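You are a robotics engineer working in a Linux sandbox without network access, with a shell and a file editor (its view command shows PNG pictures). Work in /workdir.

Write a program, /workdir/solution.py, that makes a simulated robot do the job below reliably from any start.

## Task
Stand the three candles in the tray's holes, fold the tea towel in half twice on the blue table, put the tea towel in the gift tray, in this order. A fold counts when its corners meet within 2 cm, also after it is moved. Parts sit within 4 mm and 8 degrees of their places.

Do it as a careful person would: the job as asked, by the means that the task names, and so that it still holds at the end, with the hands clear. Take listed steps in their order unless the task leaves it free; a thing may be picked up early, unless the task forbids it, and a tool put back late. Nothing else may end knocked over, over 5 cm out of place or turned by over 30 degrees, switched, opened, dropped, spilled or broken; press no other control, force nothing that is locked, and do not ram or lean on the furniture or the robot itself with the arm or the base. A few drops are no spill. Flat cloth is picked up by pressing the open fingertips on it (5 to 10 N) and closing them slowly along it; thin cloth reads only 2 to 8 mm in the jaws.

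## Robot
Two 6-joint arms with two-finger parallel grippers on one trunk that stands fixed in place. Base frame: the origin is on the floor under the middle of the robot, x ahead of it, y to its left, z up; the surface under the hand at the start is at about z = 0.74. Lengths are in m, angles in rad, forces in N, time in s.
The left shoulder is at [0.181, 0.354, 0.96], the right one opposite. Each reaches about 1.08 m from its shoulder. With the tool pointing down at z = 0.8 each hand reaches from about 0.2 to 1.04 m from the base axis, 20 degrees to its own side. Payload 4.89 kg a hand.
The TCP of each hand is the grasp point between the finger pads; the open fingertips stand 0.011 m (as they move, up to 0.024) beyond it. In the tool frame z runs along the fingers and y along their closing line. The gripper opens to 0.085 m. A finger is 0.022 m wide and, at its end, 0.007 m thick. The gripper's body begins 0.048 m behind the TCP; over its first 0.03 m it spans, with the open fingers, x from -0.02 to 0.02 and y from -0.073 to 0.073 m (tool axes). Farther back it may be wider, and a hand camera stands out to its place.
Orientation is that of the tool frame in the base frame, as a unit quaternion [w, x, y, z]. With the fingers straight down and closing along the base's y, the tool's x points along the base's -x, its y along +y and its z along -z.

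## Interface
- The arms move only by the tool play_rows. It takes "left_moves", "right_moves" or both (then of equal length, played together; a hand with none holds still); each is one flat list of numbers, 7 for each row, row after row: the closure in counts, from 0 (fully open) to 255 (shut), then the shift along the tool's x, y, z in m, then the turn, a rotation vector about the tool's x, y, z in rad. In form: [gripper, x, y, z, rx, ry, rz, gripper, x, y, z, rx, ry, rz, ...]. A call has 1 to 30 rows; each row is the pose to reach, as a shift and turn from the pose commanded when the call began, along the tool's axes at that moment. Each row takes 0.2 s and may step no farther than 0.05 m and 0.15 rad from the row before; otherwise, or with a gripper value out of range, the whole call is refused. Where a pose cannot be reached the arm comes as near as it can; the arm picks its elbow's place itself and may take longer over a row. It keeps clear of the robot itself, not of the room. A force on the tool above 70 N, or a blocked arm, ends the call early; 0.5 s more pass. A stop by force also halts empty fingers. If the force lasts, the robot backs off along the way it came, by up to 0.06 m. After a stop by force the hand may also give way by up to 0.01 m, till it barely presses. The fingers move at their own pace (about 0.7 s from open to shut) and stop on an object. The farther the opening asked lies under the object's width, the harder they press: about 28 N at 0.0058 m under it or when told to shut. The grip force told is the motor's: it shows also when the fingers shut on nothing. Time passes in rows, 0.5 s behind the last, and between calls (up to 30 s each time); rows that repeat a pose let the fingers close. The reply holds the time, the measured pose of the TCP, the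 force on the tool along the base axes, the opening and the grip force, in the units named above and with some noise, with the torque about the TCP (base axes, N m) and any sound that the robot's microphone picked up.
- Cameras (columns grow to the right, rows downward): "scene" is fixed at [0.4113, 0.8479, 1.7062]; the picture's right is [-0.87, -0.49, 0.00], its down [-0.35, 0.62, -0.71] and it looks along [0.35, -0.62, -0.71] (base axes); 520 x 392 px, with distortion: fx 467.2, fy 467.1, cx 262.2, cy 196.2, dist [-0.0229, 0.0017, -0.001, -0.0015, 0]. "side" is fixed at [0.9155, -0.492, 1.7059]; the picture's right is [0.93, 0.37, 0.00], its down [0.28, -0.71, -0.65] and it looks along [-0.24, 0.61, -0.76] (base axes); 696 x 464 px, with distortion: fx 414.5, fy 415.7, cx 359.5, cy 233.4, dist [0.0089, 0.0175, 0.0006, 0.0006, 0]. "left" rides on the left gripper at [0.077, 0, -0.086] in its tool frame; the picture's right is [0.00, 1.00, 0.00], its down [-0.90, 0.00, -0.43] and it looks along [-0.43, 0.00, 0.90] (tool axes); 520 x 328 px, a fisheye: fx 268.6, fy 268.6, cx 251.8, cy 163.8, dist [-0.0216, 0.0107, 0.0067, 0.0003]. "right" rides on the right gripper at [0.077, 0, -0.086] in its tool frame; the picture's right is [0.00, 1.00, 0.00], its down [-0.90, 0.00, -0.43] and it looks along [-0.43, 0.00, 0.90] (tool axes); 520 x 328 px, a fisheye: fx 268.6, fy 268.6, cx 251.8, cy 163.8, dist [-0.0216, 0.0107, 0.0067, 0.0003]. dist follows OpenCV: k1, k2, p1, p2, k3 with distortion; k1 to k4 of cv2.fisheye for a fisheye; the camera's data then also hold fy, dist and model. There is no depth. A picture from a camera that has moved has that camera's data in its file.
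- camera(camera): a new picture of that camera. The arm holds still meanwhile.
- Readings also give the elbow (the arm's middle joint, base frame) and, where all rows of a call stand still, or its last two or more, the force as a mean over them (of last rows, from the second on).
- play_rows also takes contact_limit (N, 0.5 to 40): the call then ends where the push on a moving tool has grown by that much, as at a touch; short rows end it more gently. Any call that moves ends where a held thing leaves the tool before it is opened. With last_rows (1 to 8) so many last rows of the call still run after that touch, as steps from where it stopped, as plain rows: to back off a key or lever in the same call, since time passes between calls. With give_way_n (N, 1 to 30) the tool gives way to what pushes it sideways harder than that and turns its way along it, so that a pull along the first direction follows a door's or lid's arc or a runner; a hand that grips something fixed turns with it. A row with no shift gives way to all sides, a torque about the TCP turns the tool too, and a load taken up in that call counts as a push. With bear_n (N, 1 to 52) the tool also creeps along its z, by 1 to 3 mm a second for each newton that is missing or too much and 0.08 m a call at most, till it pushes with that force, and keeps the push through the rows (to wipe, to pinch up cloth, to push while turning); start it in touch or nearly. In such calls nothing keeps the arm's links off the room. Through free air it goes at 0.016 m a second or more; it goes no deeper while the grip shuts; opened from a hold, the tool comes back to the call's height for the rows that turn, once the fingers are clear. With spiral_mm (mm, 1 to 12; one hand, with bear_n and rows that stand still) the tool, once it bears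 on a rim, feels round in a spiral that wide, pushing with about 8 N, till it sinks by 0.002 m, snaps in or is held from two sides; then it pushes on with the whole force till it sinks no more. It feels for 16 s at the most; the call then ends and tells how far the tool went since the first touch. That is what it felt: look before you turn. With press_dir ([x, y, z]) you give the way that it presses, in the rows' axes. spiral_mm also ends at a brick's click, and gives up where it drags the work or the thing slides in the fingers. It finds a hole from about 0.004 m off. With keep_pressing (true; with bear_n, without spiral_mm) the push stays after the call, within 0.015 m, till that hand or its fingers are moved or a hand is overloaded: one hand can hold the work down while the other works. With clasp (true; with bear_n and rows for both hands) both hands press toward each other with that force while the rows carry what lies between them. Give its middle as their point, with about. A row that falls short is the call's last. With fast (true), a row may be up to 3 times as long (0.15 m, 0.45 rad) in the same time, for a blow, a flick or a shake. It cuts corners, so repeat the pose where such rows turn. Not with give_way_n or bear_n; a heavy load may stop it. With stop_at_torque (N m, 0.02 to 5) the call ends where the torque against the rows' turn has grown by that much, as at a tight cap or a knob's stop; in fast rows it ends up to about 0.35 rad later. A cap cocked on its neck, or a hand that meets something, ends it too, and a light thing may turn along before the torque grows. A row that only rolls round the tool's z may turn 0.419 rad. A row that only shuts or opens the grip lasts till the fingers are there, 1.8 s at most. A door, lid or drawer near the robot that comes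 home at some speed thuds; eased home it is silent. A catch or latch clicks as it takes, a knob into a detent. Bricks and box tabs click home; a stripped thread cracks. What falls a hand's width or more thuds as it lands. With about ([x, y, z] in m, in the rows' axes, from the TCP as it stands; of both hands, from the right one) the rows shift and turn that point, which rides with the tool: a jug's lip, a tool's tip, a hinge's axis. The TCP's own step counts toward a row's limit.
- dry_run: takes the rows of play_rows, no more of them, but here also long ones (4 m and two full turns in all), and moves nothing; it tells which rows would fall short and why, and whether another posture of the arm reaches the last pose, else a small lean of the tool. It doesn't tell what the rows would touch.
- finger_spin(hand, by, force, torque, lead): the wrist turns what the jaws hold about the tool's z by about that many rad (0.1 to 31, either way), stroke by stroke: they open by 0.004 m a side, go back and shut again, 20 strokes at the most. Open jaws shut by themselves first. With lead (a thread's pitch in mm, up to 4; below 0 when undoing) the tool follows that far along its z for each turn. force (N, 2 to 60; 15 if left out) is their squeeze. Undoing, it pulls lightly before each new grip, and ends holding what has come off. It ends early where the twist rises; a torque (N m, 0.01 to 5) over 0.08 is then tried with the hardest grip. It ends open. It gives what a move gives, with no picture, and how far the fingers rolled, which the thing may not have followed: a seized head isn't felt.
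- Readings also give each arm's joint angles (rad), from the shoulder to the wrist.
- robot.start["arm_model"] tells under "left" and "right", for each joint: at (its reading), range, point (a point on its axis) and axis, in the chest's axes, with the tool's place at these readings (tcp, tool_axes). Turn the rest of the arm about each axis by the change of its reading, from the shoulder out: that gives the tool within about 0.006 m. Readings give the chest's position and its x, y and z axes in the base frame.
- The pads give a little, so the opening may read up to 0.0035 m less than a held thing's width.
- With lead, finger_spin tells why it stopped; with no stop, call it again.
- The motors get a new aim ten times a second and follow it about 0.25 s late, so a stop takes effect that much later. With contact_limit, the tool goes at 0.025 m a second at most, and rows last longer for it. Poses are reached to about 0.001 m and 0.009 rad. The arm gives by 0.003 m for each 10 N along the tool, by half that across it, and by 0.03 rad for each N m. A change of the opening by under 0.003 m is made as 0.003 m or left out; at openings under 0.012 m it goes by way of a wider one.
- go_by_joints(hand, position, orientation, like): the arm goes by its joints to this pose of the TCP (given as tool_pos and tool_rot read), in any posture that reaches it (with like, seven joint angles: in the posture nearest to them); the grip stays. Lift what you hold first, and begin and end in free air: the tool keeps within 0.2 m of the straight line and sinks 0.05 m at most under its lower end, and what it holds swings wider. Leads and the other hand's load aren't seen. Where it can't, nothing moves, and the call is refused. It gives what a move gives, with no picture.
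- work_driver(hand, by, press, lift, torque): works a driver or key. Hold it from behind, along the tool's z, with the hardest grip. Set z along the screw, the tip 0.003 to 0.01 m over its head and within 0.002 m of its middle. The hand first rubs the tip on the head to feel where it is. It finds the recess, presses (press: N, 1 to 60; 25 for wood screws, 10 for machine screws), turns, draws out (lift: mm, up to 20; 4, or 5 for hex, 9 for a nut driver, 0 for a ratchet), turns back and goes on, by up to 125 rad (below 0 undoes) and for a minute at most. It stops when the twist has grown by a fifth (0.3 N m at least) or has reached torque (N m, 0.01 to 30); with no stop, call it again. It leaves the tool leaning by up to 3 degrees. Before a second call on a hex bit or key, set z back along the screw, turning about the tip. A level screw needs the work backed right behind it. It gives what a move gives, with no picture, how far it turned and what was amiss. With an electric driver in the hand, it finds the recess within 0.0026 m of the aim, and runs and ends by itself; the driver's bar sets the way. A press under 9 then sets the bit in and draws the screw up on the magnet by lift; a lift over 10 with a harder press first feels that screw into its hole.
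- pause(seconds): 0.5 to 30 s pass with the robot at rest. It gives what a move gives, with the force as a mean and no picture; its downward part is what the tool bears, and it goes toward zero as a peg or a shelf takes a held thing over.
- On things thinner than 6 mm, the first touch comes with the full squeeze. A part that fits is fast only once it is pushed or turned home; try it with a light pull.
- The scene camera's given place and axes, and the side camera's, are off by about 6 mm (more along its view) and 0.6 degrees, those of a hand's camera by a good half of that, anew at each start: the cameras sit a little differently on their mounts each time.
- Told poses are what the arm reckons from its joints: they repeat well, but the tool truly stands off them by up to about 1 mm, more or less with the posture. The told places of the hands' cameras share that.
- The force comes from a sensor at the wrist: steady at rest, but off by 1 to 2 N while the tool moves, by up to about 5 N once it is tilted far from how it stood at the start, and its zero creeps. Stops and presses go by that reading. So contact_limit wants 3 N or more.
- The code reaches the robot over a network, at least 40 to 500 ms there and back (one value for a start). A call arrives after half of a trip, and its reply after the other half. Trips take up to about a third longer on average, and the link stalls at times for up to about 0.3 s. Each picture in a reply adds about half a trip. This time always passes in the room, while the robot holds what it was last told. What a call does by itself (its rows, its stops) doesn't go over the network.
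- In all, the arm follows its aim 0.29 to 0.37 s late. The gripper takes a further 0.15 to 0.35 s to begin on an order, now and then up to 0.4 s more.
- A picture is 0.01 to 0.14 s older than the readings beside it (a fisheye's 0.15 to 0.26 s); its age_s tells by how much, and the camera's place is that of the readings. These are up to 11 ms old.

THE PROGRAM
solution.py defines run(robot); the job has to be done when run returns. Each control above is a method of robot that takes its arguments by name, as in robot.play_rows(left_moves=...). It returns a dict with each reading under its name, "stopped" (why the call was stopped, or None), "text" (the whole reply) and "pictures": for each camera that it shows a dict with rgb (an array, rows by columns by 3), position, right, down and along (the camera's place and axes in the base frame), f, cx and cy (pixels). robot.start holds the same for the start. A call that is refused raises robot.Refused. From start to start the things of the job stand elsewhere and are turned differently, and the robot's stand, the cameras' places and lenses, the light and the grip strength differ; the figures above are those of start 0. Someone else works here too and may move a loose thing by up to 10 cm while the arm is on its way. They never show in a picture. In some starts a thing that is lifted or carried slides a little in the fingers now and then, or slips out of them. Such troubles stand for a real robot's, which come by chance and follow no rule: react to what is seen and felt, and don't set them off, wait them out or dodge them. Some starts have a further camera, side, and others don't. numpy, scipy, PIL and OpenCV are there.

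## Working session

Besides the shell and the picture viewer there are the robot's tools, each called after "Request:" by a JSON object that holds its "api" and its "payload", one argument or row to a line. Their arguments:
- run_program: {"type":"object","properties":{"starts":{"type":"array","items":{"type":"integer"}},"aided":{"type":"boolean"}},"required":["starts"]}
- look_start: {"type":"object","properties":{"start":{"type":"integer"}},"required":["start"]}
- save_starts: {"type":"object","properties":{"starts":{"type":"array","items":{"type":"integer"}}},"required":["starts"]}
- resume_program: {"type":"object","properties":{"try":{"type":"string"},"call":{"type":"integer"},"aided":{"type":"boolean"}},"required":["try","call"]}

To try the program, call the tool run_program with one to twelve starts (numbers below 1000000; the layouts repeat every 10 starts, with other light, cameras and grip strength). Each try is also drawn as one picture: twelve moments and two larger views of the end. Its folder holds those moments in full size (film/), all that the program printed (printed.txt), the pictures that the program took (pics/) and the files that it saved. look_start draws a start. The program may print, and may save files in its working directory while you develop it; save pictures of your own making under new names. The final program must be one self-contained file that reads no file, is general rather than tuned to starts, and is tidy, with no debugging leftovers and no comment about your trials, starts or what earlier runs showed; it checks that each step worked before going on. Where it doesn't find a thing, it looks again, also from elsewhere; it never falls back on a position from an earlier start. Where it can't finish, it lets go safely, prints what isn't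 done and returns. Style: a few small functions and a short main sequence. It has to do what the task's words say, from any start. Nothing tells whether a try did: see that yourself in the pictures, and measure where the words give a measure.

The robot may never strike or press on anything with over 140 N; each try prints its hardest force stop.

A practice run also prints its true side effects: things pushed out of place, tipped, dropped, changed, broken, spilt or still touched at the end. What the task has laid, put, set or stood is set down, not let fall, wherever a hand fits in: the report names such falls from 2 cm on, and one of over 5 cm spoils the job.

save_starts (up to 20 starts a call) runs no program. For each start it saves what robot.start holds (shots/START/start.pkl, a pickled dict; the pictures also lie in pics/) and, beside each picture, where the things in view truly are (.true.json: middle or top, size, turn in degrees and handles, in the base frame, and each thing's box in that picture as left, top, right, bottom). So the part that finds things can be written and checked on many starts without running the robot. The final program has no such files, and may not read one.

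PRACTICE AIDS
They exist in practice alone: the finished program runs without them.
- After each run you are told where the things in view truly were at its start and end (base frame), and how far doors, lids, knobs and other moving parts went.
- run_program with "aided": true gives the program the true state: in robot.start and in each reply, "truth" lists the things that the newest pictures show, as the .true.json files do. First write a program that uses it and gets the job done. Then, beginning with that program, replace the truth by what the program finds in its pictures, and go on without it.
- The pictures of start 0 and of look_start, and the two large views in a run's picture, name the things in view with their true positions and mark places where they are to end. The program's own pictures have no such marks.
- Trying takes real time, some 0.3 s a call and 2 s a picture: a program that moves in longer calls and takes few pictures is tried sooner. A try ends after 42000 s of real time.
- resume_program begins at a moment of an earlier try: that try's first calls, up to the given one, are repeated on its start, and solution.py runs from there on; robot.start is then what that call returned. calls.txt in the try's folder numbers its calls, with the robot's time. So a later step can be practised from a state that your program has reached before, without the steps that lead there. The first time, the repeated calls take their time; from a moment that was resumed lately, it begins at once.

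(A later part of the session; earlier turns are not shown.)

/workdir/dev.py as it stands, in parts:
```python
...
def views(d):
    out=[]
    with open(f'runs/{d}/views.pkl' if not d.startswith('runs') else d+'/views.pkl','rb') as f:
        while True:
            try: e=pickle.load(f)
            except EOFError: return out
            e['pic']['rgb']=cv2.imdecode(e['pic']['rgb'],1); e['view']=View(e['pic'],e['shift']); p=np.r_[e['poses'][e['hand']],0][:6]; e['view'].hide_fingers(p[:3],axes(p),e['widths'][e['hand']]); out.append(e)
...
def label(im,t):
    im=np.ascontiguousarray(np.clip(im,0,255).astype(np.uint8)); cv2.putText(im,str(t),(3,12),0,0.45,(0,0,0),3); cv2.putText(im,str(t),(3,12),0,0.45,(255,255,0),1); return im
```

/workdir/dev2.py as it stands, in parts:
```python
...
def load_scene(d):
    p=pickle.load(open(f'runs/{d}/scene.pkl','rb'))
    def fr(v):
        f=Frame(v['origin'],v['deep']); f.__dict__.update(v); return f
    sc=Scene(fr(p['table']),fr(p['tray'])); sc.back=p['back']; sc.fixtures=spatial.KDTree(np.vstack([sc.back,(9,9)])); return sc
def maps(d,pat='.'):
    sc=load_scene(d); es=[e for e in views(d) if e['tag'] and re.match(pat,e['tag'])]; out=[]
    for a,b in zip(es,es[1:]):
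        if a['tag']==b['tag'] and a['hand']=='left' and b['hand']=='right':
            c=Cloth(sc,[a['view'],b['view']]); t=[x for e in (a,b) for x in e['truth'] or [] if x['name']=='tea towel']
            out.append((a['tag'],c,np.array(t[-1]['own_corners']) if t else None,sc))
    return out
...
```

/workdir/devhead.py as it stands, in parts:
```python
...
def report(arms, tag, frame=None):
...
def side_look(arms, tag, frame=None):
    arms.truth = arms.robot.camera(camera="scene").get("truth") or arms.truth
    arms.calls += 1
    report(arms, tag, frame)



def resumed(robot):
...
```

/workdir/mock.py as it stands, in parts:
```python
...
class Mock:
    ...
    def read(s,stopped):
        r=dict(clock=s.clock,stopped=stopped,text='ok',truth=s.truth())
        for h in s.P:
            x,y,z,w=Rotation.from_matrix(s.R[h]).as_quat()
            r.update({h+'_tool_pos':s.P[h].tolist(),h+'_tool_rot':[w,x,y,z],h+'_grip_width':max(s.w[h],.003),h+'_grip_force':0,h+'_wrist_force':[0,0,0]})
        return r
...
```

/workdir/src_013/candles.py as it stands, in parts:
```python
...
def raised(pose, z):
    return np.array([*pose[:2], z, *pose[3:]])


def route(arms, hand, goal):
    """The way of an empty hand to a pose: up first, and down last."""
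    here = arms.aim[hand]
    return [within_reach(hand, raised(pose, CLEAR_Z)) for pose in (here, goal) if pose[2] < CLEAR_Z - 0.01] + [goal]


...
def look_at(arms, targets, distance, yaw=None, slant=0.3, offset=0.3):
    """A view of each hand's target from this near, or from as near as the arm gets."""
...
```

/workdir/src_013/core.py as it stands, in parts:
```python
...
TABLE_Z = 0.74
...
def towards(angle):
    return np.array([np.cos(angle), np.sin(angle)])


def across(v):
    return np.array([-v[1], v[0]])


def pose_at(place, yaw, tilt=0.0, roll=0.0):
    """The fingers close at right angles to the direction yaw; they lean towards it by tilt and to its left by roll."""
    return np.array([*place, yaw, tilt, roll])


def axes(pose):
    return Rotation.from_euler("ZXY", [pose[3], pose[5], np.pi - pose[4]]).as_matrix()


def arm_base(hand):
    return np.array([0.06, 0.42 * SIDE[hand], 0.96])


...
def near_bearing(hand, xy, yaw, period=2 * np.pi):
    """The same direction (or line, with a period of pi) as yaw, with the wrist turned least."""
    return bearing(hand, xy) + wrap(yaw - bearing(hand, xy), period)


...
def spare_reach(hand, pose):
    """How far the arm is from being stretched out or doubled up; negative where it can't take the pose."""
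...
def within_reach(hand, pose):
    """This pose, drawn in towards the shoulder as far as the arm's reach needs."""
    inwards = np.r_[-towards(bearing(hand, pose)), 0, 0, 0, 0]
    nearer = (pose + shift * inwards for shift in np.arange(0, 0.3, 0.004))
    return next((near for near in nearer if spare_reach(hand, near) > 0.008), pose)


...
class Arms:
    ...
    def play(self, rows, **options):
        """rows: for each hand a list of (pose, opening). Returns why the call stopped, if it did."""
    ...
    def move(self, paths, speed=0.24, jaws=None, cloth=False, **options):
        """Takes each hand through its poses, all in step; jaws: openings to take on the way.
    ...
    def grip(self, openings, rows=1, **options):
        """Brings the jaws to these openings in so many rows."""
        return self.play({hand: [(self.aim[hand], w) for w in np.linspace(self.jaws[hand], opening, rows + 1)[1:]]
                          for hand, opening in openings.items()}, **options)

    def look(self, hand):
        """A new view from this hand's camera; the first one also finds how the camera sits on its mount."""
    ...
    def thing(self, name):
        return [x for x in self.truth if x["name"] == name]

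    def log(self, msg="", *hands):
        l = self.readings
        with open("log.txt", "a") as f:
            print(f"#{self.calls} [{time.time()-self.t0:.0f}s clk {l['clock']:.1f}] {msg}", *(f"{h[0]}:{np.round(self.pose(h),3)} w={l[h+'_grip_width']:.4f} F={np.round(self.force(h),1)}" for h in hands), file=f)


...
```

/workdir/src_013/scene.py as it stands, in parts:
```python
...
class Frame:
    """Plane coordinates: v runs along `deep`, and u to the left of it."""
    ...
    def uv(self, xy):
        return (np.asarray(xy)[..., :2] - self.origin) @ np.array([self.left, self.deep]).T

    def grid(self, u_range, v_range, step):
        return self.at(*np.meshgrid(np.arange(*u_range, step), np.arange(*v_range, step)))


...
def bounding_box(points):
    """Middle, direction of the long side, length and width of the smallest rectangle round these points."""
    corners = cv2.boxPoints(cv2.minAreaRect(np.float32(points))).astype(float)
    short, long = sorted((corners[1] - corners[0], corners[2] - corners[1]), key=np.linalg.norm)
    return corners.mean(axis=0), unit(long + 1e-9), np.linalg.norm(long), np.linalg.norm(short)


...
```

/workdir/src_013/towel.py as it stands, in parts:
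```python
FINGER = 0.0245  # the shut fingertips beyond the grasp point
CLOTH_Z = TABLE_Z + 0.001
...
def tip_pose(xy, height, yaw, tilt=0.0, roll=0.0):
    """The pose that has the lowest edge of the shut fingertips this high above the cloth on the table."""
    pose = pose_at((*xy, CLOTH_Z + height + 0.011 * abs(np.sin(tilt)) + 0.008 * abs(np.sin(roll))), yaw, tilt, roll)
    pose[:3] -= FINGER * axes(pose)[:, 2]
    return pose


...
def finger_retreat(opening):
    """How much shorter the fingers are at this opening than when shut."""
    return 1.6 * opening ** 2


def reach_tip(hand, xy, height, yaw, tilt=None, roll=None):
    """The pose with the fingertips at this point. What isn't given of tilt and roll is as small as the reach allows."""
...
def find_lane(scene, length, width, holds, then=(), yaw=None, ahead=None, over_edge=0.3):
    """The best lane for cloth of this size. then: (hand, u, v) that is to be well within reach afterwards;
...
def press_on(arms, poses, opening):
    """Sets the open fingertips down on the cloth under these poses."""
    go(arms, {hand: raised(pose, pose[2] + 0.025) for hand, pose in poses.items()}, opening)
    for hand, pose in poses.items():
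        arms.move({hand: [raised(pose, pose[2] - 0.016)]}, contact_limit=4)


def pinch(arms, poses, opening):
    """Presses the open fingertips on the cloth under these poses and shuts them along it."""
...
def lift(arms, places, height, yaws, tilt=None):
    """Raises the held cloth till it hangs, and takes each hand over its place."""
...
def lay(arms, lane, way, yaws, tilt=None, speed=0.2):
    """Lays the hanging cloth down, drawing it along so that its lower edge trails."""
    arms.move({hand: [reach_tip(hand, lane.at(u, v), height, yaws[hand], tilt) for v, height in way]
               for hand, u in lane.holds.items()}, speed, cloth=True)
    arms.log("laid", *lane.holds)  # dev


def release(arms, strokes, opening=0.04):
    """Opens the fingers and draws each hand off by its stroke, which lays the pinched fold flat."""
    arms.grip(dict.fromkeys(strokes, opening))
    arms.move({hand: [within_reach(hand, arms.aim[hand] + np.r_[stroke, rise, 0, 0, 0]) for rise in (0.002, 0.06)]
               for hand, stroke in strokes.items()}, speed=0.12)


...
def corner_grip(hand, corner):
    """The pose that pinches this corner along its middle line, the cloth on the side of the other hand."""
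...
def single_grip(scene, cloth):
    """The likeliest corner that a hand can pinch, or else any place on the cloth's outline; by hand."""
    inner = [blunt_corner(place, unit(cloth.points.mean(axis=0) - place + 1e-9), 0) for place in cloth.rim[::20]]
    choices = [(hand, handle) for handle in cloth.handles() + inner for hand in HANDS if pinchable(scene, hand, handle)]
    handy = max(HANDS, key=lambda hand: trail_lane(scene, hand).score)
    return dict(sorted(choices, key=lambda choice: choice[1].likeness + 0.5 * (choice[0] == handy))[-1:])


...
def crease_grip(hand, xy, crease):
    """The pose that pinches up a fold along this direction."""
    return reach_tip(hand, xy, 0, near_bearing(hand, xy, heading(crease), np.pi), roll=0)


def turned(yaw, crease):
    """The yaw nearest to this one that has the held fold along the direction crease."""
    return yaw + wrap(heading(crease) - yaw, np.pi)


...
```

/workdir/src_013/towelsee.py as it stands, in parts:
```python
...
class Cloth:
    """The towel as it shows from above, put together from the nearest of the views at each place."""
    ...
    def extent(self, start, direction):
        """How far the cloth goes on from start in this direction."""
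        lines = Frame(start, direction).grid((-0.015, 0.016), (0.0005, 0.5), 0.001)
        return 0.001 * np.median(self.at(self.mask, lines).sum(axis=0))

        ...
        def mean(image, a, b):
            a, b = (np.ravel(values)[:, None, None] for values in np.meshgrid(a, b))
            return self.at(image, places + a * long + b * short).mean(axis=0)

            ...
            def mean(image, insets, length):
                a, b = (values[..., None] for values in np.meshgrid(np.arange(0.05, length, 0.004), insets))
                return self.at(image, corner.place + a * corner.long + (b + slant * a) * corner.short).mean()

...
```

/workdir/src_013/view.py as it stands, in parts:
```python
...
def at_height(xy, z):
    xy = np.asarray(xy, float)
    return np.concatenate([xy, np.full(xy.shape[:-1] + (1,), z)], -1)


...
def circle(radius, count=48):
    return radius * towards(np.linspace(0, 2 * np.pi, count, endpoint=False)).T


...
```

```bash
cd /workdir && python3 mkscenes.py 013_start79:121 013_start82:199 013_start76:122 013_start80:156 013_start90:142 013_start78:168 && cat > fold2.py <<'EOF'

PACKET_HANG = 0.214


def snap(arms, tag, frame=None, hand="right"):
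    arms.tag = tag
    arms.look(hand)
    if not arms.thing("tea towel"):
        side_look(arms, tag, frame)
    else:
        report(arms, tag, frame)


def strip_edge(cloth, crease_side):
    """A frame at the middle of the open edge of the once folded towel, v towards its crease."""
    middle, along, _, _ = bounding_box(cloth.points)
    box = Frame(middle, across(along) * np.sign(across(along) @ crease_side))
    left, right = (box.at(u, -cloth.extent(box.at(u, 0), -box.deep)) for u in (0.2, -0.2))
    edge = Frame((left + right) / 2, across(right - left))
    left, right = (cloth.extent(edge.at(0, 0.05), sign * edge.left) for sign in (1, -1))
    return Frame(edge.at((left - right) / 2, 0), edge.deep)


def clasp(arms, hand, pose, opening, hover):
    """Shuts the fingers just above the cloth, on a fold that stands there."""
    def at(width):
        return raised(pose, pose[2] + hover - finger_retreat(width))

    arms.grip({hand: opening})
    arms.move({hand: [raised(pose, arms.aim[hand][2]), at(opening)]}, speed=0.15)
    widths = np.linspace(opening, 0, 5)
    arms.play({hand: [(at(a), b) for a, b in zip(widths, widths[1:])] + [(at(0), 0.0)] * 2})
    arms.log(f"clasped {opening}", hand)


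def ridge(arms, edge, width, opening, rise):
    hand = "right"
    pose = crease_grip(hand, edge.at(0, width - 0.018), edge.deep)
    pinch(arms, {hand: pose}, opening)
    arms.move({hand: [within_reach(hand, raised(pose, pose[2] + up)) for up in (rise, min(rise, 0.008))]}, speed=0.1, cloth=True)
    snap(arms, "pinched", edge)
    arms.grip({hand: 0.04})
    arms.move({hand: [within_reach(hand, raised(pose, pose[2] + 0.05))]})
    snap(arms, "ridge", edge)
    return pose


def hang_and_lay(arms, scene, sweep):
    hand, pose = "right", arms.aim["right"]
    lane = find_lane(scene, PACKET_HANG, 0.19, {hand: 0}, [(hand, 0, 0)], over_edge=1)
    arms.log(f"fold2 {lane.info}")
    yaws = {hand: turned(pose[3] + 0.5, lane.left)}
    way = lane.way(0.007, sweep)
    lift(arms, {hand: lane.at(0, way[0][0])}, PACKET_HANG + 0.05, yaws, pose[4])
    lay(arms, lane, way[1:], yaws, pose[4], 0.15)
    snap(arms, "laid2", lane)
    release(arms, {hand: 0.004 * lane.deep})
    return lane


def packet_box(arms, scene, lane):
    arms.tag = "packet"
    cloth = Cloth(scene, look_at(arms, {"right": at_height(lane.at(0, -0.08), TABLE_Z)}, 0.36, slant=0.15, offset=0.2))
    middle, along, length, width = bounding_box(cloth.points)
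    box = Frame(middle, along * np.sign(along @ lane.deep))
    arms.log(f"packet {length:.3f} {width:.3f} lengths {[round(1000 * (cloth.extent(box.at(u, 0), box.deep) + cloth.extent(box.at(u, 0), -box.deep))) for u in (-0.06, 0, 0.06)]} widths {[round(1000 * (cloth.extent(box.at(0, v), box.left) + cloth.extent(box.at(0, v), -box.left))) for v in (-0.09, 0, 0.09)]}")
    nose = Frame(box.at(0, cloth.extent(middle, box.deep)), box.deep)
    report(arms, "box", nose)
    return nose


def tips_pose(nose, yaw, tilt, rear, opening, rise, height):
    """The rear fingertip is this far behind the nose and this high; the front one is higher by rise."""
    slope = np.arcsin(np.clip(rise / max(opening, 0.012), -1, 1))
    pose = pose_at((*nose.at(0, opening * np.cos(slope) / 2 - rear), CLOTH_Z + height + opening * np.sin(slope) / 2 + 0.011 * abs(np.sin(tilt))),
                   yaw, tilt, slope * np.sign(across(towards(yaw)) @ nose.deep))
    pose[:3] -= (FINGER - finger_retreat(opening)) * axes(pose)[:, 2]
    return pose


def scoop(arms, nose, rear, steps, pictures=False):
    hand = "right"
    pose = crease_grip(hand, nose.at(0, -rear), nose.left)
    opening = steps[0][0]
    first = tips_pose(nose, pose[3], pose[4], rear, opening, steps[0][1], 0.003)
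    press_on(arms, {hand: first}, opening)
    height = 0.003 + arms.aim[hand][2] - first[2]
    arms.log(f"down at {height:.4f}", hand)
    if pictures:
        snap(arms, "sc", nose)
    for w, rise in steps[1:]:
        arms.play({hand: [(tips_pose(nose, pose[3], pose[4], rear, w, rise, height), w)] * 2})
        arms.log(f"step {w} {rise}", hand)
        if pictures:
            snap(arms, "sc", nose)
EOF
cat > exp_r1.py <<'EOF'

def run(robot):
    arms, scene, p = resumed(robot)
    edge = Frame(*p["edge"])
    pose = ridge(arms, edge, 0.174, 0.055, 0.008)
    clasp(arms, "right", reach_tip("right", edge.at(0, 0.092), 0, pose[3], roll=0), 0.05, 0.004)
    snap(arms, "clasp", edge)
    lane = hang_and_lay(arms, scene, 0.04)
    nose = packet_box(arms, scene, lane)
    scoop(arms, nose, 0.038, [(0.055, -0.003), (0.04, -0.003), (0.033, 0.001), (0.027, 0.004), (0.02, 0.005), (0.012, 0.002), (0, 0)], True)
    arms.move({"right": [raised(arms.aim["right"], TABLE_Z + 0.3)]}, cloth=True)
    arms.log("up", "right")
    side_look(arms, "hung", nose)
EOF
cat > build.sh <<'EOF'
#!/bin/bash
cd /workdir; cat src/core.py src/view.py src/scene.py src/candles.py src/towelsee.py src/towel.py "$@" > solution.py; python3 -c "import runpy; runpy.run_path('solution.py')"
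EOF
./build.sh scenes.py devhead.py fold2.py exp_r1.py; wc -c solution.py
```

```text
86736 solution.py
```

Request:
{"api": "resume_program", "payload": {
  "try": "013_start79",
  "call": 121,
  "aided": true
}}

```text
start 79: the program crashed; ended at 335 s after 35 calls; force stops 0; side effects: gift towel is still touched; picture: runs/014_start79/film.png
truly, at the start (base frame, m): amber candle middle [0.64, 0.277, 0.775], turned 176.0 degrees; amber candle middle [1.047, 0.446, 0.775], turned -91.0 degrees; amber candle middle [0.898, 0.38, 0.775], turned 147.0 degrees; tea towel middle [0.75, 0.089, 0.763], its own corners [[0.891, 0.159, 0.741], [0.775, 0.043, 0.741], [0.642, 0.102, 0.741], [0.65, 0.223, 0.741]], 27% lying open; blue table top [0.93, 0.07, 0.74], turned -90.0 degrees; gift tray top [0.775, -0.265, 0.745], turned -90.0 degrees
truly, at the end (base frame, m): amber candle middle [0.959, -0.338, 0.78], turned 130.0 degrees; amber candle middle [0.959, -0.191, 0.78], turned -136.0 degrees; amber candle middle [0.958, -0.265, 0.78], turned 101.0 degrees; tea towel middle [0.734, 0.016, 0.744], its own corners [[0.614, -0.059, 0.745], [0.611, -0.051, 0.741], [0.623, -0.062, 0.741], [0.616, -0.06, 0.75]], 24% lying open; blue table top [0.93, 0.07, 0.74], turned -90.0 degrees; gift tray top [0.775, -0.265, 0.745], turned -90.0 degrees; gift tray middle [0.815, -0.265, 0.76], turned -90.0 degrees
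Traceback (most recent call last):
  File "solution.py", line 1441, in run
    scoop(arms, nose, 0.038, [(0.055, -0.003), (0.04, -0.003), (0.033, 0.001), (0.027, 0.004), (0.02, 0.005), (0.012, 0.002), (0, 0)], True)
    ~~~~~^^^^^^^^^^^^^^^^^^^^^^^^^^^^^^^^^^^^^^^^^^^^^^^^^^^^^^^^^^^^^^^^^^^^^^^^^^^^^^^^^^^^^^^^^^^^^^^^^^^^^^^^^^^^^^^^^^^^^^^^^^^^^^^^^^^
  File "solution.py", line 1428, in scoop
    arms.play({hand: [(tips_pose(nose, pose[3], pose[4], rear, w, rise, height), w)] * 2})
    ~~~~~~~~~^^^^^^^^^^^^^^^^^^^^^^^^^^^^^^^^^^^^^^^^^^^^^^^^^^^^^^^^^^^^^^^^^^^^^^^^^^^^^
  File "solution.py", line 147, in play
    self.readings = self.robot.play_rows(**moves, **options)
                    ~~~~~~~~~~~~~~~~~~~~^^^^^^^^^^^^^^^^^^^^
Refused: row 1 steps farther than a row can; nothing moved
```

Request:
{"api": "resume_program", "payload": {
  "try": "013_start76",
  "call": 122,
  "aided": true
}}

```text
start 76: the program crashed; ended at 335 s after 35 calls; force stops 0; side effects: gift towel is still touched; picture: runs/015_start76/film.png
truly, at the start (base frame, m): amber candle middle [0.86, 0.249, 0.775], turned -47.0 degrees; amber candle middle [0.982, 0.296, 0.775], turned 72.0 degrees; amber candle middle [0.778, 0.225, 0.775], turned -70.0 degrees; tea towel middle [0.774, -0.097, 0.763], its own corners [[0.892, -0.006, 0.741], [0.829, -0.137, 0.741], [0.655, -0.161, 0.741], [0.755, -0.02, 0.774]], 24% lying open; blue table top [0.93, -0.13, 0.74], turned -90.0 degrees; gift tray top [0.775, -0.465, 0.745], turned -90.0 degrees
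truly, at the end (base frame, m): amber candle middle [0.96, -0.465, 0.78], turned -99.0 degrees; amber candle middle [0.958, -0.391, 0.78], turned 22.0 degrees; amber candle middle [0.959, -0.538, 0.78], turned -119.0 degrees; tea towel middle [0.74, -0.162, 0.744], its own corners [[0.624, -0.237, 0.744], [0.628, -0.232, 0.741], [0.608, -0.233, 0.741], [0.609, -0.226, 0.746]], 25% lying open; blue table top [0.93, -0.13, 0.74], turned -90.0 degrees; gift tray top [0.775, -0.465, 0.745], turned -90.0 degrees; gift tray middle [0.815, -0.465, 0.76], turned -90.0 degrees
Traceback (most recent call last):
  File "solution.py", line 1441, in run
    scoop(arms, nose, 0.038, [(0.055, -0.003), (0.04, -0.003), (0.033, 0.001), (0.027, 0.004), (0.02, 0.005), (0.012, 0.002), (0, 0)], True)
    ~~~~~^^^^^^^^^^^^^^^^^^^^^^^^^^^^^^^^^^^^^^^^^^^^^^^^^^^^^^^^^^^^^^^^^^^^^^^^^^^^^^^^^^^^^^^^^^^^^^^^^^^^^^^^^^^^^^^^^^^^^^^^^^^^^^^^^^^
  File "solution.py", line 1428, in scoop
    arms.play({hand: [(tips_pose(nose, pose[3], pose[4], rear, w, rise, height), w)] * 2})
    ~~~~~~~~~^^^^^^^^^^^^^^^^^^^^^^^^^^^^^^^^^^^^^^^^^^^^^^^^^^^^^^^^^^^^^^^^^^^^^^^^^^^^^
  File "solution.py", line 147, in play
    self.readings = self.robot.play_rows(**moves, **options)
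                    ~~~~~~~~~~~~~~~~~~~~^^^^^^^^^^^^^^^^^^^^
Refused: row 1 steps farther than a row can; nothing moved
```

```bash
cd /workdir; ls -lt --time-style=full-iso runs | head -4
```

```text
total 340
drwxr-xr-x 4 agent agent 4096 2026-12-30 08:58:18.068344777 +0000 015_start76
drwxr-xr-x 4 agent agent 4096 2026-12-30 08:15:11.200235667 +0000 014_start79
drwxr-xr-x 4 agent agent 4096 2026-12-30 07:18:06.524091220 +0000 013_start82
```

```bash
cd /workdir; for d in 014_start79 015_start76; do sed -e 's/open [0-9.]* top/top/' runs/$d/log.txt | cut -c1-200; echo; done; cat > t17.py <<'EOF'
exec(open('dev2.py').read())
ims=[]; cols=int(sys.argv[2])
for d in sys.argv[3:]:
    row=[label(e['view'].rgb[40:290,110:400],f"{d[:3]} {e['tag']} {1000*e['widths'][e['hand']]:.0f}") for e in views(d) if re.fullmatch(sys.argv[1],e['tag'])]
    ims+=row+[row[0]*0]*(-len(row)%cols)
grid(ims,cols)
EOF
python3 t17.py '.*' 5 014_start79 015_start76; head -5 runs/014_start79/calls.txt; tail -22 runs/014_start79/calls.txt | tr '\n' ';'
```

```text
#0 [0s clk 278.7] resumed 013_start79:121
#4 [101s clk 289.9] pinched 0.055 r:[0.77  0.187 0.767 0.012 0.102 0.003] w=0.0036 F=[-0.5 -0.8  8.5]
#6 [129s clk 291.2] == pinched: [[236, 27, 0], [-234, 26, 0], [-237, 25, 1], [231, 23, 6]] top 0.764 pairs [3, 9, 465, 468, 470, 473]
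#9 [158s clk 294.3] == ridge: [[236, 27, 0], [-234, 26, 0], [-237, 25, 1], [231, 23, 6]] top 0.767 pairs [3, 9, 465, 468, 470, 473]
#12 [208s clk 300.9] clasped 0.05 r:[ 0.707  0.187  0.77   0.012 -0.002  0.004] w=0.0033 F=[0.1 0.1 0.6]
#13 [215s clk 300.9] == clasp: [[233, 26, 0], [-234, 26, 0], [-235, 25, 1], [227, 23, 7]] top 0.772 pairs [2, 10, 461, 462, 467, 468]
#13 [215s clk 300.9] fold2 [-0.05  0.26] 0 room 0.034 reach 0.062 apart 1.00 edge True
#14 [289s clk 305.7] lifted r:[0.526 0.024 1.03  1.571 0.004 0.001] w=0.0033 F=[0.4 0.1 0.1]
#15 [363s clk 310.6] laid r:[0.841 0.025 0.774 1.569 0.003 0.003] w=0.0036 F=[-1.6  0.3  3.7]
#16 [370s clk 310.6] == laid2: [[-85, -227, 3], [-77, -231, 0], [-87, -219, 0], [-85, -225, 9]] top 0.772 pairs [6, 9, 9, 11, 13, 16]
#20 [405s clk 316.7] packet 0.257 0.185 lengths [215, 252, 254] widths [149, 180, 178]
#20 [405s clk 316.7] == box: [[-85, -247, 3], [-77, -250, 0], [-87, -239, 0], [-85, -245, 9]] top 0.762 pairs [6, 9, 9, 11, 13, 15]
#22 [428s clk 322.6] down at 0.0026 r:[0.854 0.016 0.762 1.531 0.    0.055] w=0.0555 F=[-0.1 -0.3  1.7]
#23 [432s clk 322.6] == sc: [[-85, -247, 3], [-77, -250, 0], [-87, -239, 0], [-85, -245, 9]] top 0.762 pairs [6, 9, 9, 11, 13, 15]
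#24 [462s clk 324.9] step 0.04 -0.003 r:[ 0.846  0.016  0.764  1.53  -0.     0.072] w=0.0396 F=[ 0.6 -0.7  2.4]
#25 [468s clk 324.9] == sc: [[-85, -246, 3], [-76, -249, 0], [-87, -237, 0], [-85, -243, 9]] top 0.762 pairs [7, 10, 10, 11, 14, 16]
#26 [495s clk 327.1] step 0.033 0.001 r:[ 0.84   0.015  0.767  1.531  0.005 -0.03 ] w=0.0327 F=[-0.5  0.6  2.6]
#27 [500s clk 327.1] == sc: [[-85, -246, 3], [-76, -249, 0], [-87, -237, 0], [-85, -243, 9]] top 0.762 pairs [7, 10, 10, 11, 14, 16]
#28 [529s clk 329.4] step 0.027 0.004 r:[ 0.835  0.016  0.77   1.531 -0.001 -0.152] w=0.0252 F=[-0.4 -0.2  3.4]
#29 [534s clk 329.4] == sc: [[-84, -245, 3], [-76, -249, 0], [-86, -237, 0], [-85, -243, 9]] top 0.762 pairs [6, 9, 9, 11, 14, 16]
#30 [565s clk 331.7] step 0.02 0.005 r:[ 0.83   0.016  0.77   1.529  0.002 -0.252] w=0.0192 F=[0.8 0.6 4.8]
#31 [570s clk 331.7] == sc: [[-84, -245, 4], [-76, -249, 0], [-86, -237, 0], [-85, -243, 9]] top 0.765 pairs [5, 9, 10, 11, 14, 16]
#32 [597s clk 334.0] step 0.012 0.002 r:[ 0.827  0.017  0.769  1.528  0.001 -0.178] w=0.0096 F=[1.9 0.1 5.8]
#33 [602s clk 334.0] == sc: [[-84, -246, 4], [-76, -249, 0], [-87, -237, 0], [-85, -244, 9]] top 0.782 pairs [5, 9, 10, 12, 14, 16]

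#0 [0s clk 275.6] resumed 013_start76:122
#4 [51s clk 285.5] pinched 0.055 r:[ 0.77  -0.012  0.766 -0.006  0.006  0.004] w=0.0043 F=[ 0.3 -0.3  9.1]
#6 [67s clk 286.7] == pinched: [[240, 27, 1], [-233, 50, 3], [-242, 54, 0], [234, 32, 0]] top 0.767 pairs [8, 10, 467, 473, 476, 483]
#9 [95s clk 289.8] == ridge: [[240, 27, 1], [-234, 50, 3], [-242, 54, 0], [234, 32, 0]] top 0.765 pairs [8, 9, 468, 474, 476, 483]
#12 [218s clk 300.9] clasped 0.05 r:[ 0.705 -0.011  0.769 -0.012  0.006  0.002] w=0.0036 F=[0.3 0.2 0.5]
#13 [223s clk 300.9] == clasp: [[218, 24, 1], [-218, 47, 3], [-232, 51, 0], [217, 28, 0]] top 0.784 pairs [4, 15, 435, 436, 449, 451]
#13 [223s clk 300.9] fold2 [-0.05  0.26] 0 room 0.034 reach 0.141 apart 1.00 edge True
#14 [285s clk 305.6] lifted r:[ 0.525 -0.17   1.028  1.569 -0.003 -0.008] w=0.0036 F=[ 0.2  0.3 -1.1]
#15 [351s clk 311.1] laid r:[ 0.839 -0.169  0.772  1.574  0.006  0.003] w=0.0036 F=[-0.8 -0.1  2.3]
#16 [355s clk 311.1] == laid2: [[-66, -218, 3], [-62, -215, 0], [-63, -235, 0], [-56, -233, 5]] top 0.787 pairs [6, 9, 18, 18, 20, 20]
#20 [386s clk 317.8] packet 0.263 0.181 lengths [236, 259, 253] widths [178, 179, 178]
#20 [386s clk 317.8] == box: [[-88, -240, 3], [-84, -236, 0], [-87, -256, 0], [-80, -255, 5]] top 0.77 pairs [6, 9, 17, 17, 20, 20]
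#22 [402s clk 323.5] down at 0.0027 r:[ 0.859 -0.173  0.762  1.458  0.001  0.061] w=0.0552 F=[ 0.3 -0.1  0.8]
#23 [407s clk 323.5] == sc: [[-88, -240, 3], [-84, -236, 0], [-87, -256, 0], [-80, -255, 5]] top 0.77 pairs [6, 9, 17, 17, 20, 20]
#24 [430s clk 325.8] step 0.04 -0.003 r:[ 0.853 -0.173  0.765  1.466  0.003  0.072] w=0.0405 F=[1.  0.  0.6]
#25 [434s clk 325.8] == sc: [[-89, -237, 3], [-84, -234, 0], [-87, -254, 0], [-80, -253, 5]] top 0.77 pairs [7, 9, 18, 19, 20, 20]
#26 [450s clk 327.3] step 0.033 0.001 r:[ 0.848 -0.172  0.767  1.463  0.002 -0.031] w=0.0336 F=[ 0.4 -0.5  1.9]
#27 [453s clk 327.3] == sc: [[-89, -237, 3], [-83, -233, 0], [-87, -253, 0], [-80, -253, 5]] top 0.77 pairs [7, 9, 17, 19, 20, 21]
#28 [479s clk 329.6] step 0.027 0.004 r:[ 0.841 -0.171  0.769  1.466  0.001 -0.149] w=0.0256 F=[ 0.4 -0.4  2.3]
#29 [485s clk 329.6] == sc: [[-89, -236, 3], [-83, -233, 0], [-87, -253, 0], [-79, -252, 5]] top 0.77 pairs [7, 9, 18, 19, 20, 20]
#30 [515s clk 331.8] step 0.02 0.005 r:[ 0.835 -0.17   0.77   1.466  0.003 -0.254] w=0.0196 F=[1.2 0.6 3.2]
#31 [519s clk 331.8] == sc: [[-89, -236, 3], [-83, -233, 0], [-87, -253, 0], [-79, -252, 5]] top 0.77 pairs [7, 9, 18, 19, 20, 20]
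#32 [540s clk 334.0] step 0.012 0.002 r:[ 0.833 -0.171  0.769  1.459 -0.002 -0.17 ] w=0.0140 F=[2.  0.1 3.2]
#33 [543s clk 334.0] == sc: [[-89, -237, 3], [-83, -233, 0], [-87, -253, 0], [-80, -253, 5]] top 0.77 pairs [7, 9, 17, 19, 20, 21]

1 2.4 s play_rows
2 2.7 s camera
3 3.3 s camera
4 6.4 s play_rows
5 6.7 s camera
134 300.9 s play_rows;135 301.1 s camera;136 305.7 s play_rows;137 310.6 s play_rows;138 310.9 s camera;139 312.5 s play_rows;140 314.2 s play_rows;141 316.7 s play_rows;142 317.0 s camera;143 320.3 s play_rows;144 322.6 s play_rows;145 322.9 s camera;146 324.9 s play_rows;147 325.1 s camera;148 327.1 s play_rows;149 327.4 s camera;150 329.4 s play_rows;151 329.7 s camera;152 331.7 s play_rows;153 331.9 s camera;154 334.0 s play_rows;155 334.2 s camera;
```

View /workdir/pics/m.png

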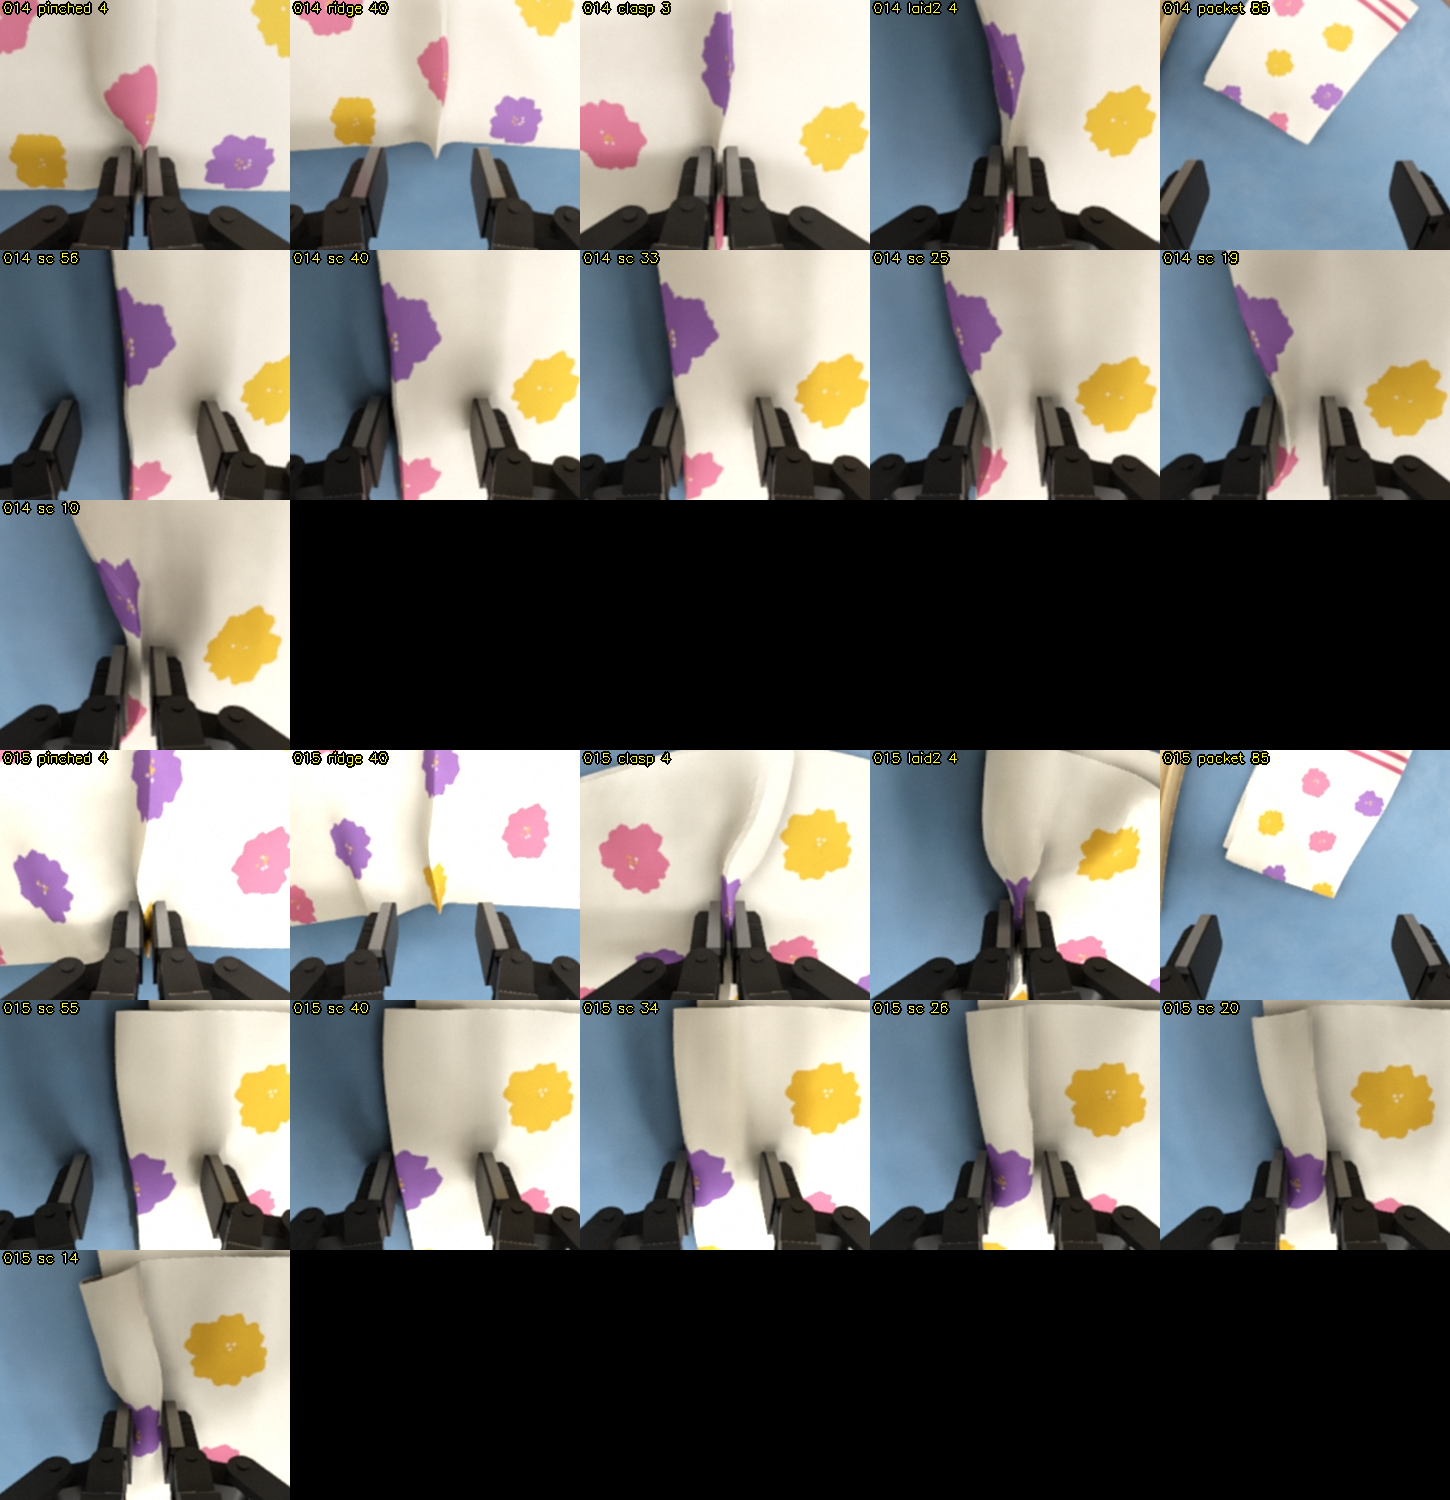

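```bash
cd /workdir && cat > t18.py <<'EOF'
exec(open('dev2.py').read()); exec(open('src/towel.py').read())
d='013_start81'
t,c,tc,sc=[m for m in maps(d,'s9')][0]
es=[e for e in views(d) if e['tag']=='s9']
g=single_grip(sc,c); print(g.keys())
h,k=next(iter(g.items())); p=corner_grip(h,k); print('goal',p,spare_reach(h,p)); a=es[-1]['poses'][h]; print('from',a,es[-1]['poses']['right'])
class A: aim={h:a}
r=route(A,h,raised(p,p[2]+0.025)); print(np.array(r))
for s in np.linspace(0,1,11): print(round(spare_reach(h,a+s*(r[0]-a)),3),end=' ')
EOF
python3 t18.py; cat kin_check.py | head -60; cat runs/013_start81/printed.txt | head
```

```text
dict_keys(['left'])
goal [ 0.8708 -0.1759  0.7676  1.8393 -0.55    0.    ] 0.009788155023929712
from [ 0.7337 -0.0718  1.1706 -0.6416  0.3054  0.0042] [ 0.4807 -0.5567  1.1945 -0.6458  0.1019  0.0046]
[[ 0.8676 -0.1735  0.88    1.8393 -0.55    0.    ]
 [ 0.8708 -0.1759  0.7926  1.8393 -0.55    0.    ]]
0.044 0.021 -0.006 -0.03 -0.049 -0.06 -0.06 -0.051 -0.034 -0.012 0.009 import pickle, numpy as np
np.set_printoptions(precision=4,suppress=True)
for s in (0,1,4):
  d=pickle.load(open(f'shots/{s}/start.pkl','rb'))
  for h in ('left','right'):
    m=d['arm_model'][h]; P=np.array(m['point']);A=np.array(m['axis']);n=A[1]
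    fl=lambda v:v-n*(v@n)
    print(h,'upper',np.linalg.norm(fl(P[3]-P[1])),'fore',np.linalg.norm(fl(P[4]-P[3])),'lat',(P[5]-P[0])@n,(P[1]-P[0])@n,(P[3]-P[0])@n,(P[4]-P[0])@n,'w',(P[6]-P[5])@A[5],'tool',np.linalg.norm(np.array(m['tcp'])-P[5]-((P[6]-P[5])@A[5])*A[5]), 'n',n,'a',A[5],'q',m['at'])
```

```bash
cd /workdir && cat > t19.py <<'EOF'
exec(open('dev2.py').read()); exec(open('src/towel.py').read())
for s in (80,81,82,83,74,75,76,77,78,79):
    sc=load_scene(f'013_start{s}'); T=sc.table; out=[]
    for u in (-0.09,-0.05):
        for tilt in (0,0.3,0.55,0.75):
            best=0
            for v in np.arange(0.1,0.6,0.002):
                yaw=near_bearing('right',T.at(u,v),T.yaw+np.pi/2)
                if max(spare_reach('right',tip_pose(T.at(u,v),0.003,yaw,tilt*sg,-0.06*0)) for sg in (1,-1))>0.004: best=v
            out.append(best)
    print(s, np.round(T.uv(arm_base('right')),2), np.round(T.uv(sc.tray.origin),3), np.round(out,3))
EOF
python3 t19.py
```

```text
80 [-0.55 -0.57] [-0.342  0.374] [0.228 0.27  0.294 0.308 0.204 0.25  0.278 0.294]
81 [-0.33 -0.24] [-0.342  0.381] [0.598 0.598 0.598 0.598 0.598 0.598 0.598 0.598]
82 [-0.39 -0.52] [-0.333  0.38 ] [0.35  0.376 0.39  0.396 0.336 0.364 0.38  0.39 ]
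83 [-0.48 -0.53] [-0.337  0.371] [0.306 0.338 0.36  0.37  0.286 0.324 0.346 0.358]
74 [-0.39 -0.62] [-0.338  0.372] [0.25  0.274 0.288 0.294 0.234 0.262 0.278 0.288]
75 [-0.39 -0.51] [-0.339  0.382] [0.354 0.378 0.392 0.398 0.338 0.366 0.384 0.392]
76 [-0.3  -0.52] [-0.341  0.375] [0.376 0.392 0.398 0.4   0.366 0.386 0.396 0.4  ]
77 [-0.35 -0.57] [-0.339  0.374] [0.314 0.332 0.344 0.348 0.3   0.324 0.338 0.344]
78 [-0.5  -0.57] [-0.347  0.376] [0.252 0.288 0.31  0.322 0.232 0.272 0.296 0.31 ]
79 [-0.49 -0.52] [-0.336  0.376] [0.308 0.342 0.364 0.374 0.286 0.326 0.35  0.362]
```

```bash
cd /workdir && grep -h -E 'STRIP|ends' runs/013_*/log.txt | cut -d']' -f2- | cut -c1-200; python3 - <<'EOF'
exec(open('dev2.py').read())
ims=[]
for s in (75,74,76,78,79,80,82,90):
    d=f'013_start{s}'
    t,c,tc,sc=maps(d,'flat')[-1]
    im=np.ascontiguousarray(np.clip(c.rgb,0,255).astype(np.uint8))
    if tc is not None:
        for k,p in enumerate(tc):
            q=np.unravel_index(np.linalg.norm(c.grid-p[:2],axis=-1).argmin(),c.mask.shape); cv2.circle(im,(int(q[1]),int(q[0])),5,[(255,0,0),(0,160,0),(0,0,255),(0,0,0)][k],2)
    r,q=np.argwhere(c.mask).mean(axis=0).astype(int); im=np.pad(im,((200,200),(200,200),(0,0)))
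    ims.append(label(im[r+200-105:r+200+105,q+200-145:q+200+145][::-1,::-1],s))
grid(ims,4)
EOF
```

```text
 ends [array([239., 177.]), array([-241.,  177.])] true [[248, 3], [-246, 3], [-228, 327], [228, 237]] off [array([223., 177.]), array([-225.,  177.])]
 STRIP depths [176, 175, 173, 177, 180] length 0.496 corners [1.0, 1.0, 0.97, 0.94]
 ends [array([246., 177.]), array([-237.,  177.])] true [[244, -3], [-241, 4], [-226, 305], [221, 204]] off [array([230., 177.]), array([-221.,  177.])]
 STRIP depths [178, 175, 175, 167, 168] length 0.485 corners [0.97, 0.85, 0.81, 0.78]
 ends [array([226., 176.]), array([-237.,  177.])] true [[247, 5], [-244, 2], [-223, 277], [210, 239]] off [array([210., 176.]), array([-221.,  177.])]
 STRIP depths [178, 176, 174, 176, 180] length 0.496 corners [1.0, 0.99, 0.98, 0.77]
 ends [array([229., 176.]), array([-235.,  177.])] true [[246, 1], [-244, -1], [-245, 212], [209, 250]] off [array([213., 176.]), array([-224.,  157.])]
 ends [array([238., 177.]), array([-229.,  176.])] true [[247, 253], [-214, 257], [-245, 1], [243, 0]] off [array([222., 177.]), array([-213.,  176.])]
 STRIP depths [178, 174, 169, 170, 178] length 0.492 corners [0.98, 0.97, 0.94, 0.77]
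 ends [array([235., 177.]), array([-233.,  176.])] true [[234, 243], [-216, 269], [-245, 0], [245, 3]] off [array([219., 177.]), array([-217.,  176.])]
 STRIP depths [178, 175, 172, 174, 176] length 0.496 corners [1.0, 0.99, 0.98, 0.79]
 ends [array([242., 177.]), array([-243.,  177.])] true [[244, -3], [-242, -1], [-200, 252], [215, 242]] off [array([226., 177.]), array([-227.,  177.])]
 STRIP depths [167, 163, 161, 163, 166] length 0.494 corners [1.0, 0.97, 0.9, 0.87]
 ends [array([234., 176.]), array([-236.,  177.])] true [[229, 248], [-203, 241], [-247, -2], [246, 0]] off [array([218., 176.]), array([-220.,  177.])]
 STRIP depths [182, 178, 171, 172, 179] length 0.496 corners [1.0, 0.99, 0.98, 0.81]
 ends [array([228., 176.]), array([-226.,  176.])] true [[246, -1], [-244, 1], [-170, 228], [197, 247]] off [array([212., 176.]), array([-210.,  176.])]
 STRIP depths [165, 161, 157, 157, 157] length 0.494 corners [1.0, 1.0, 1.0, 0.98]
```

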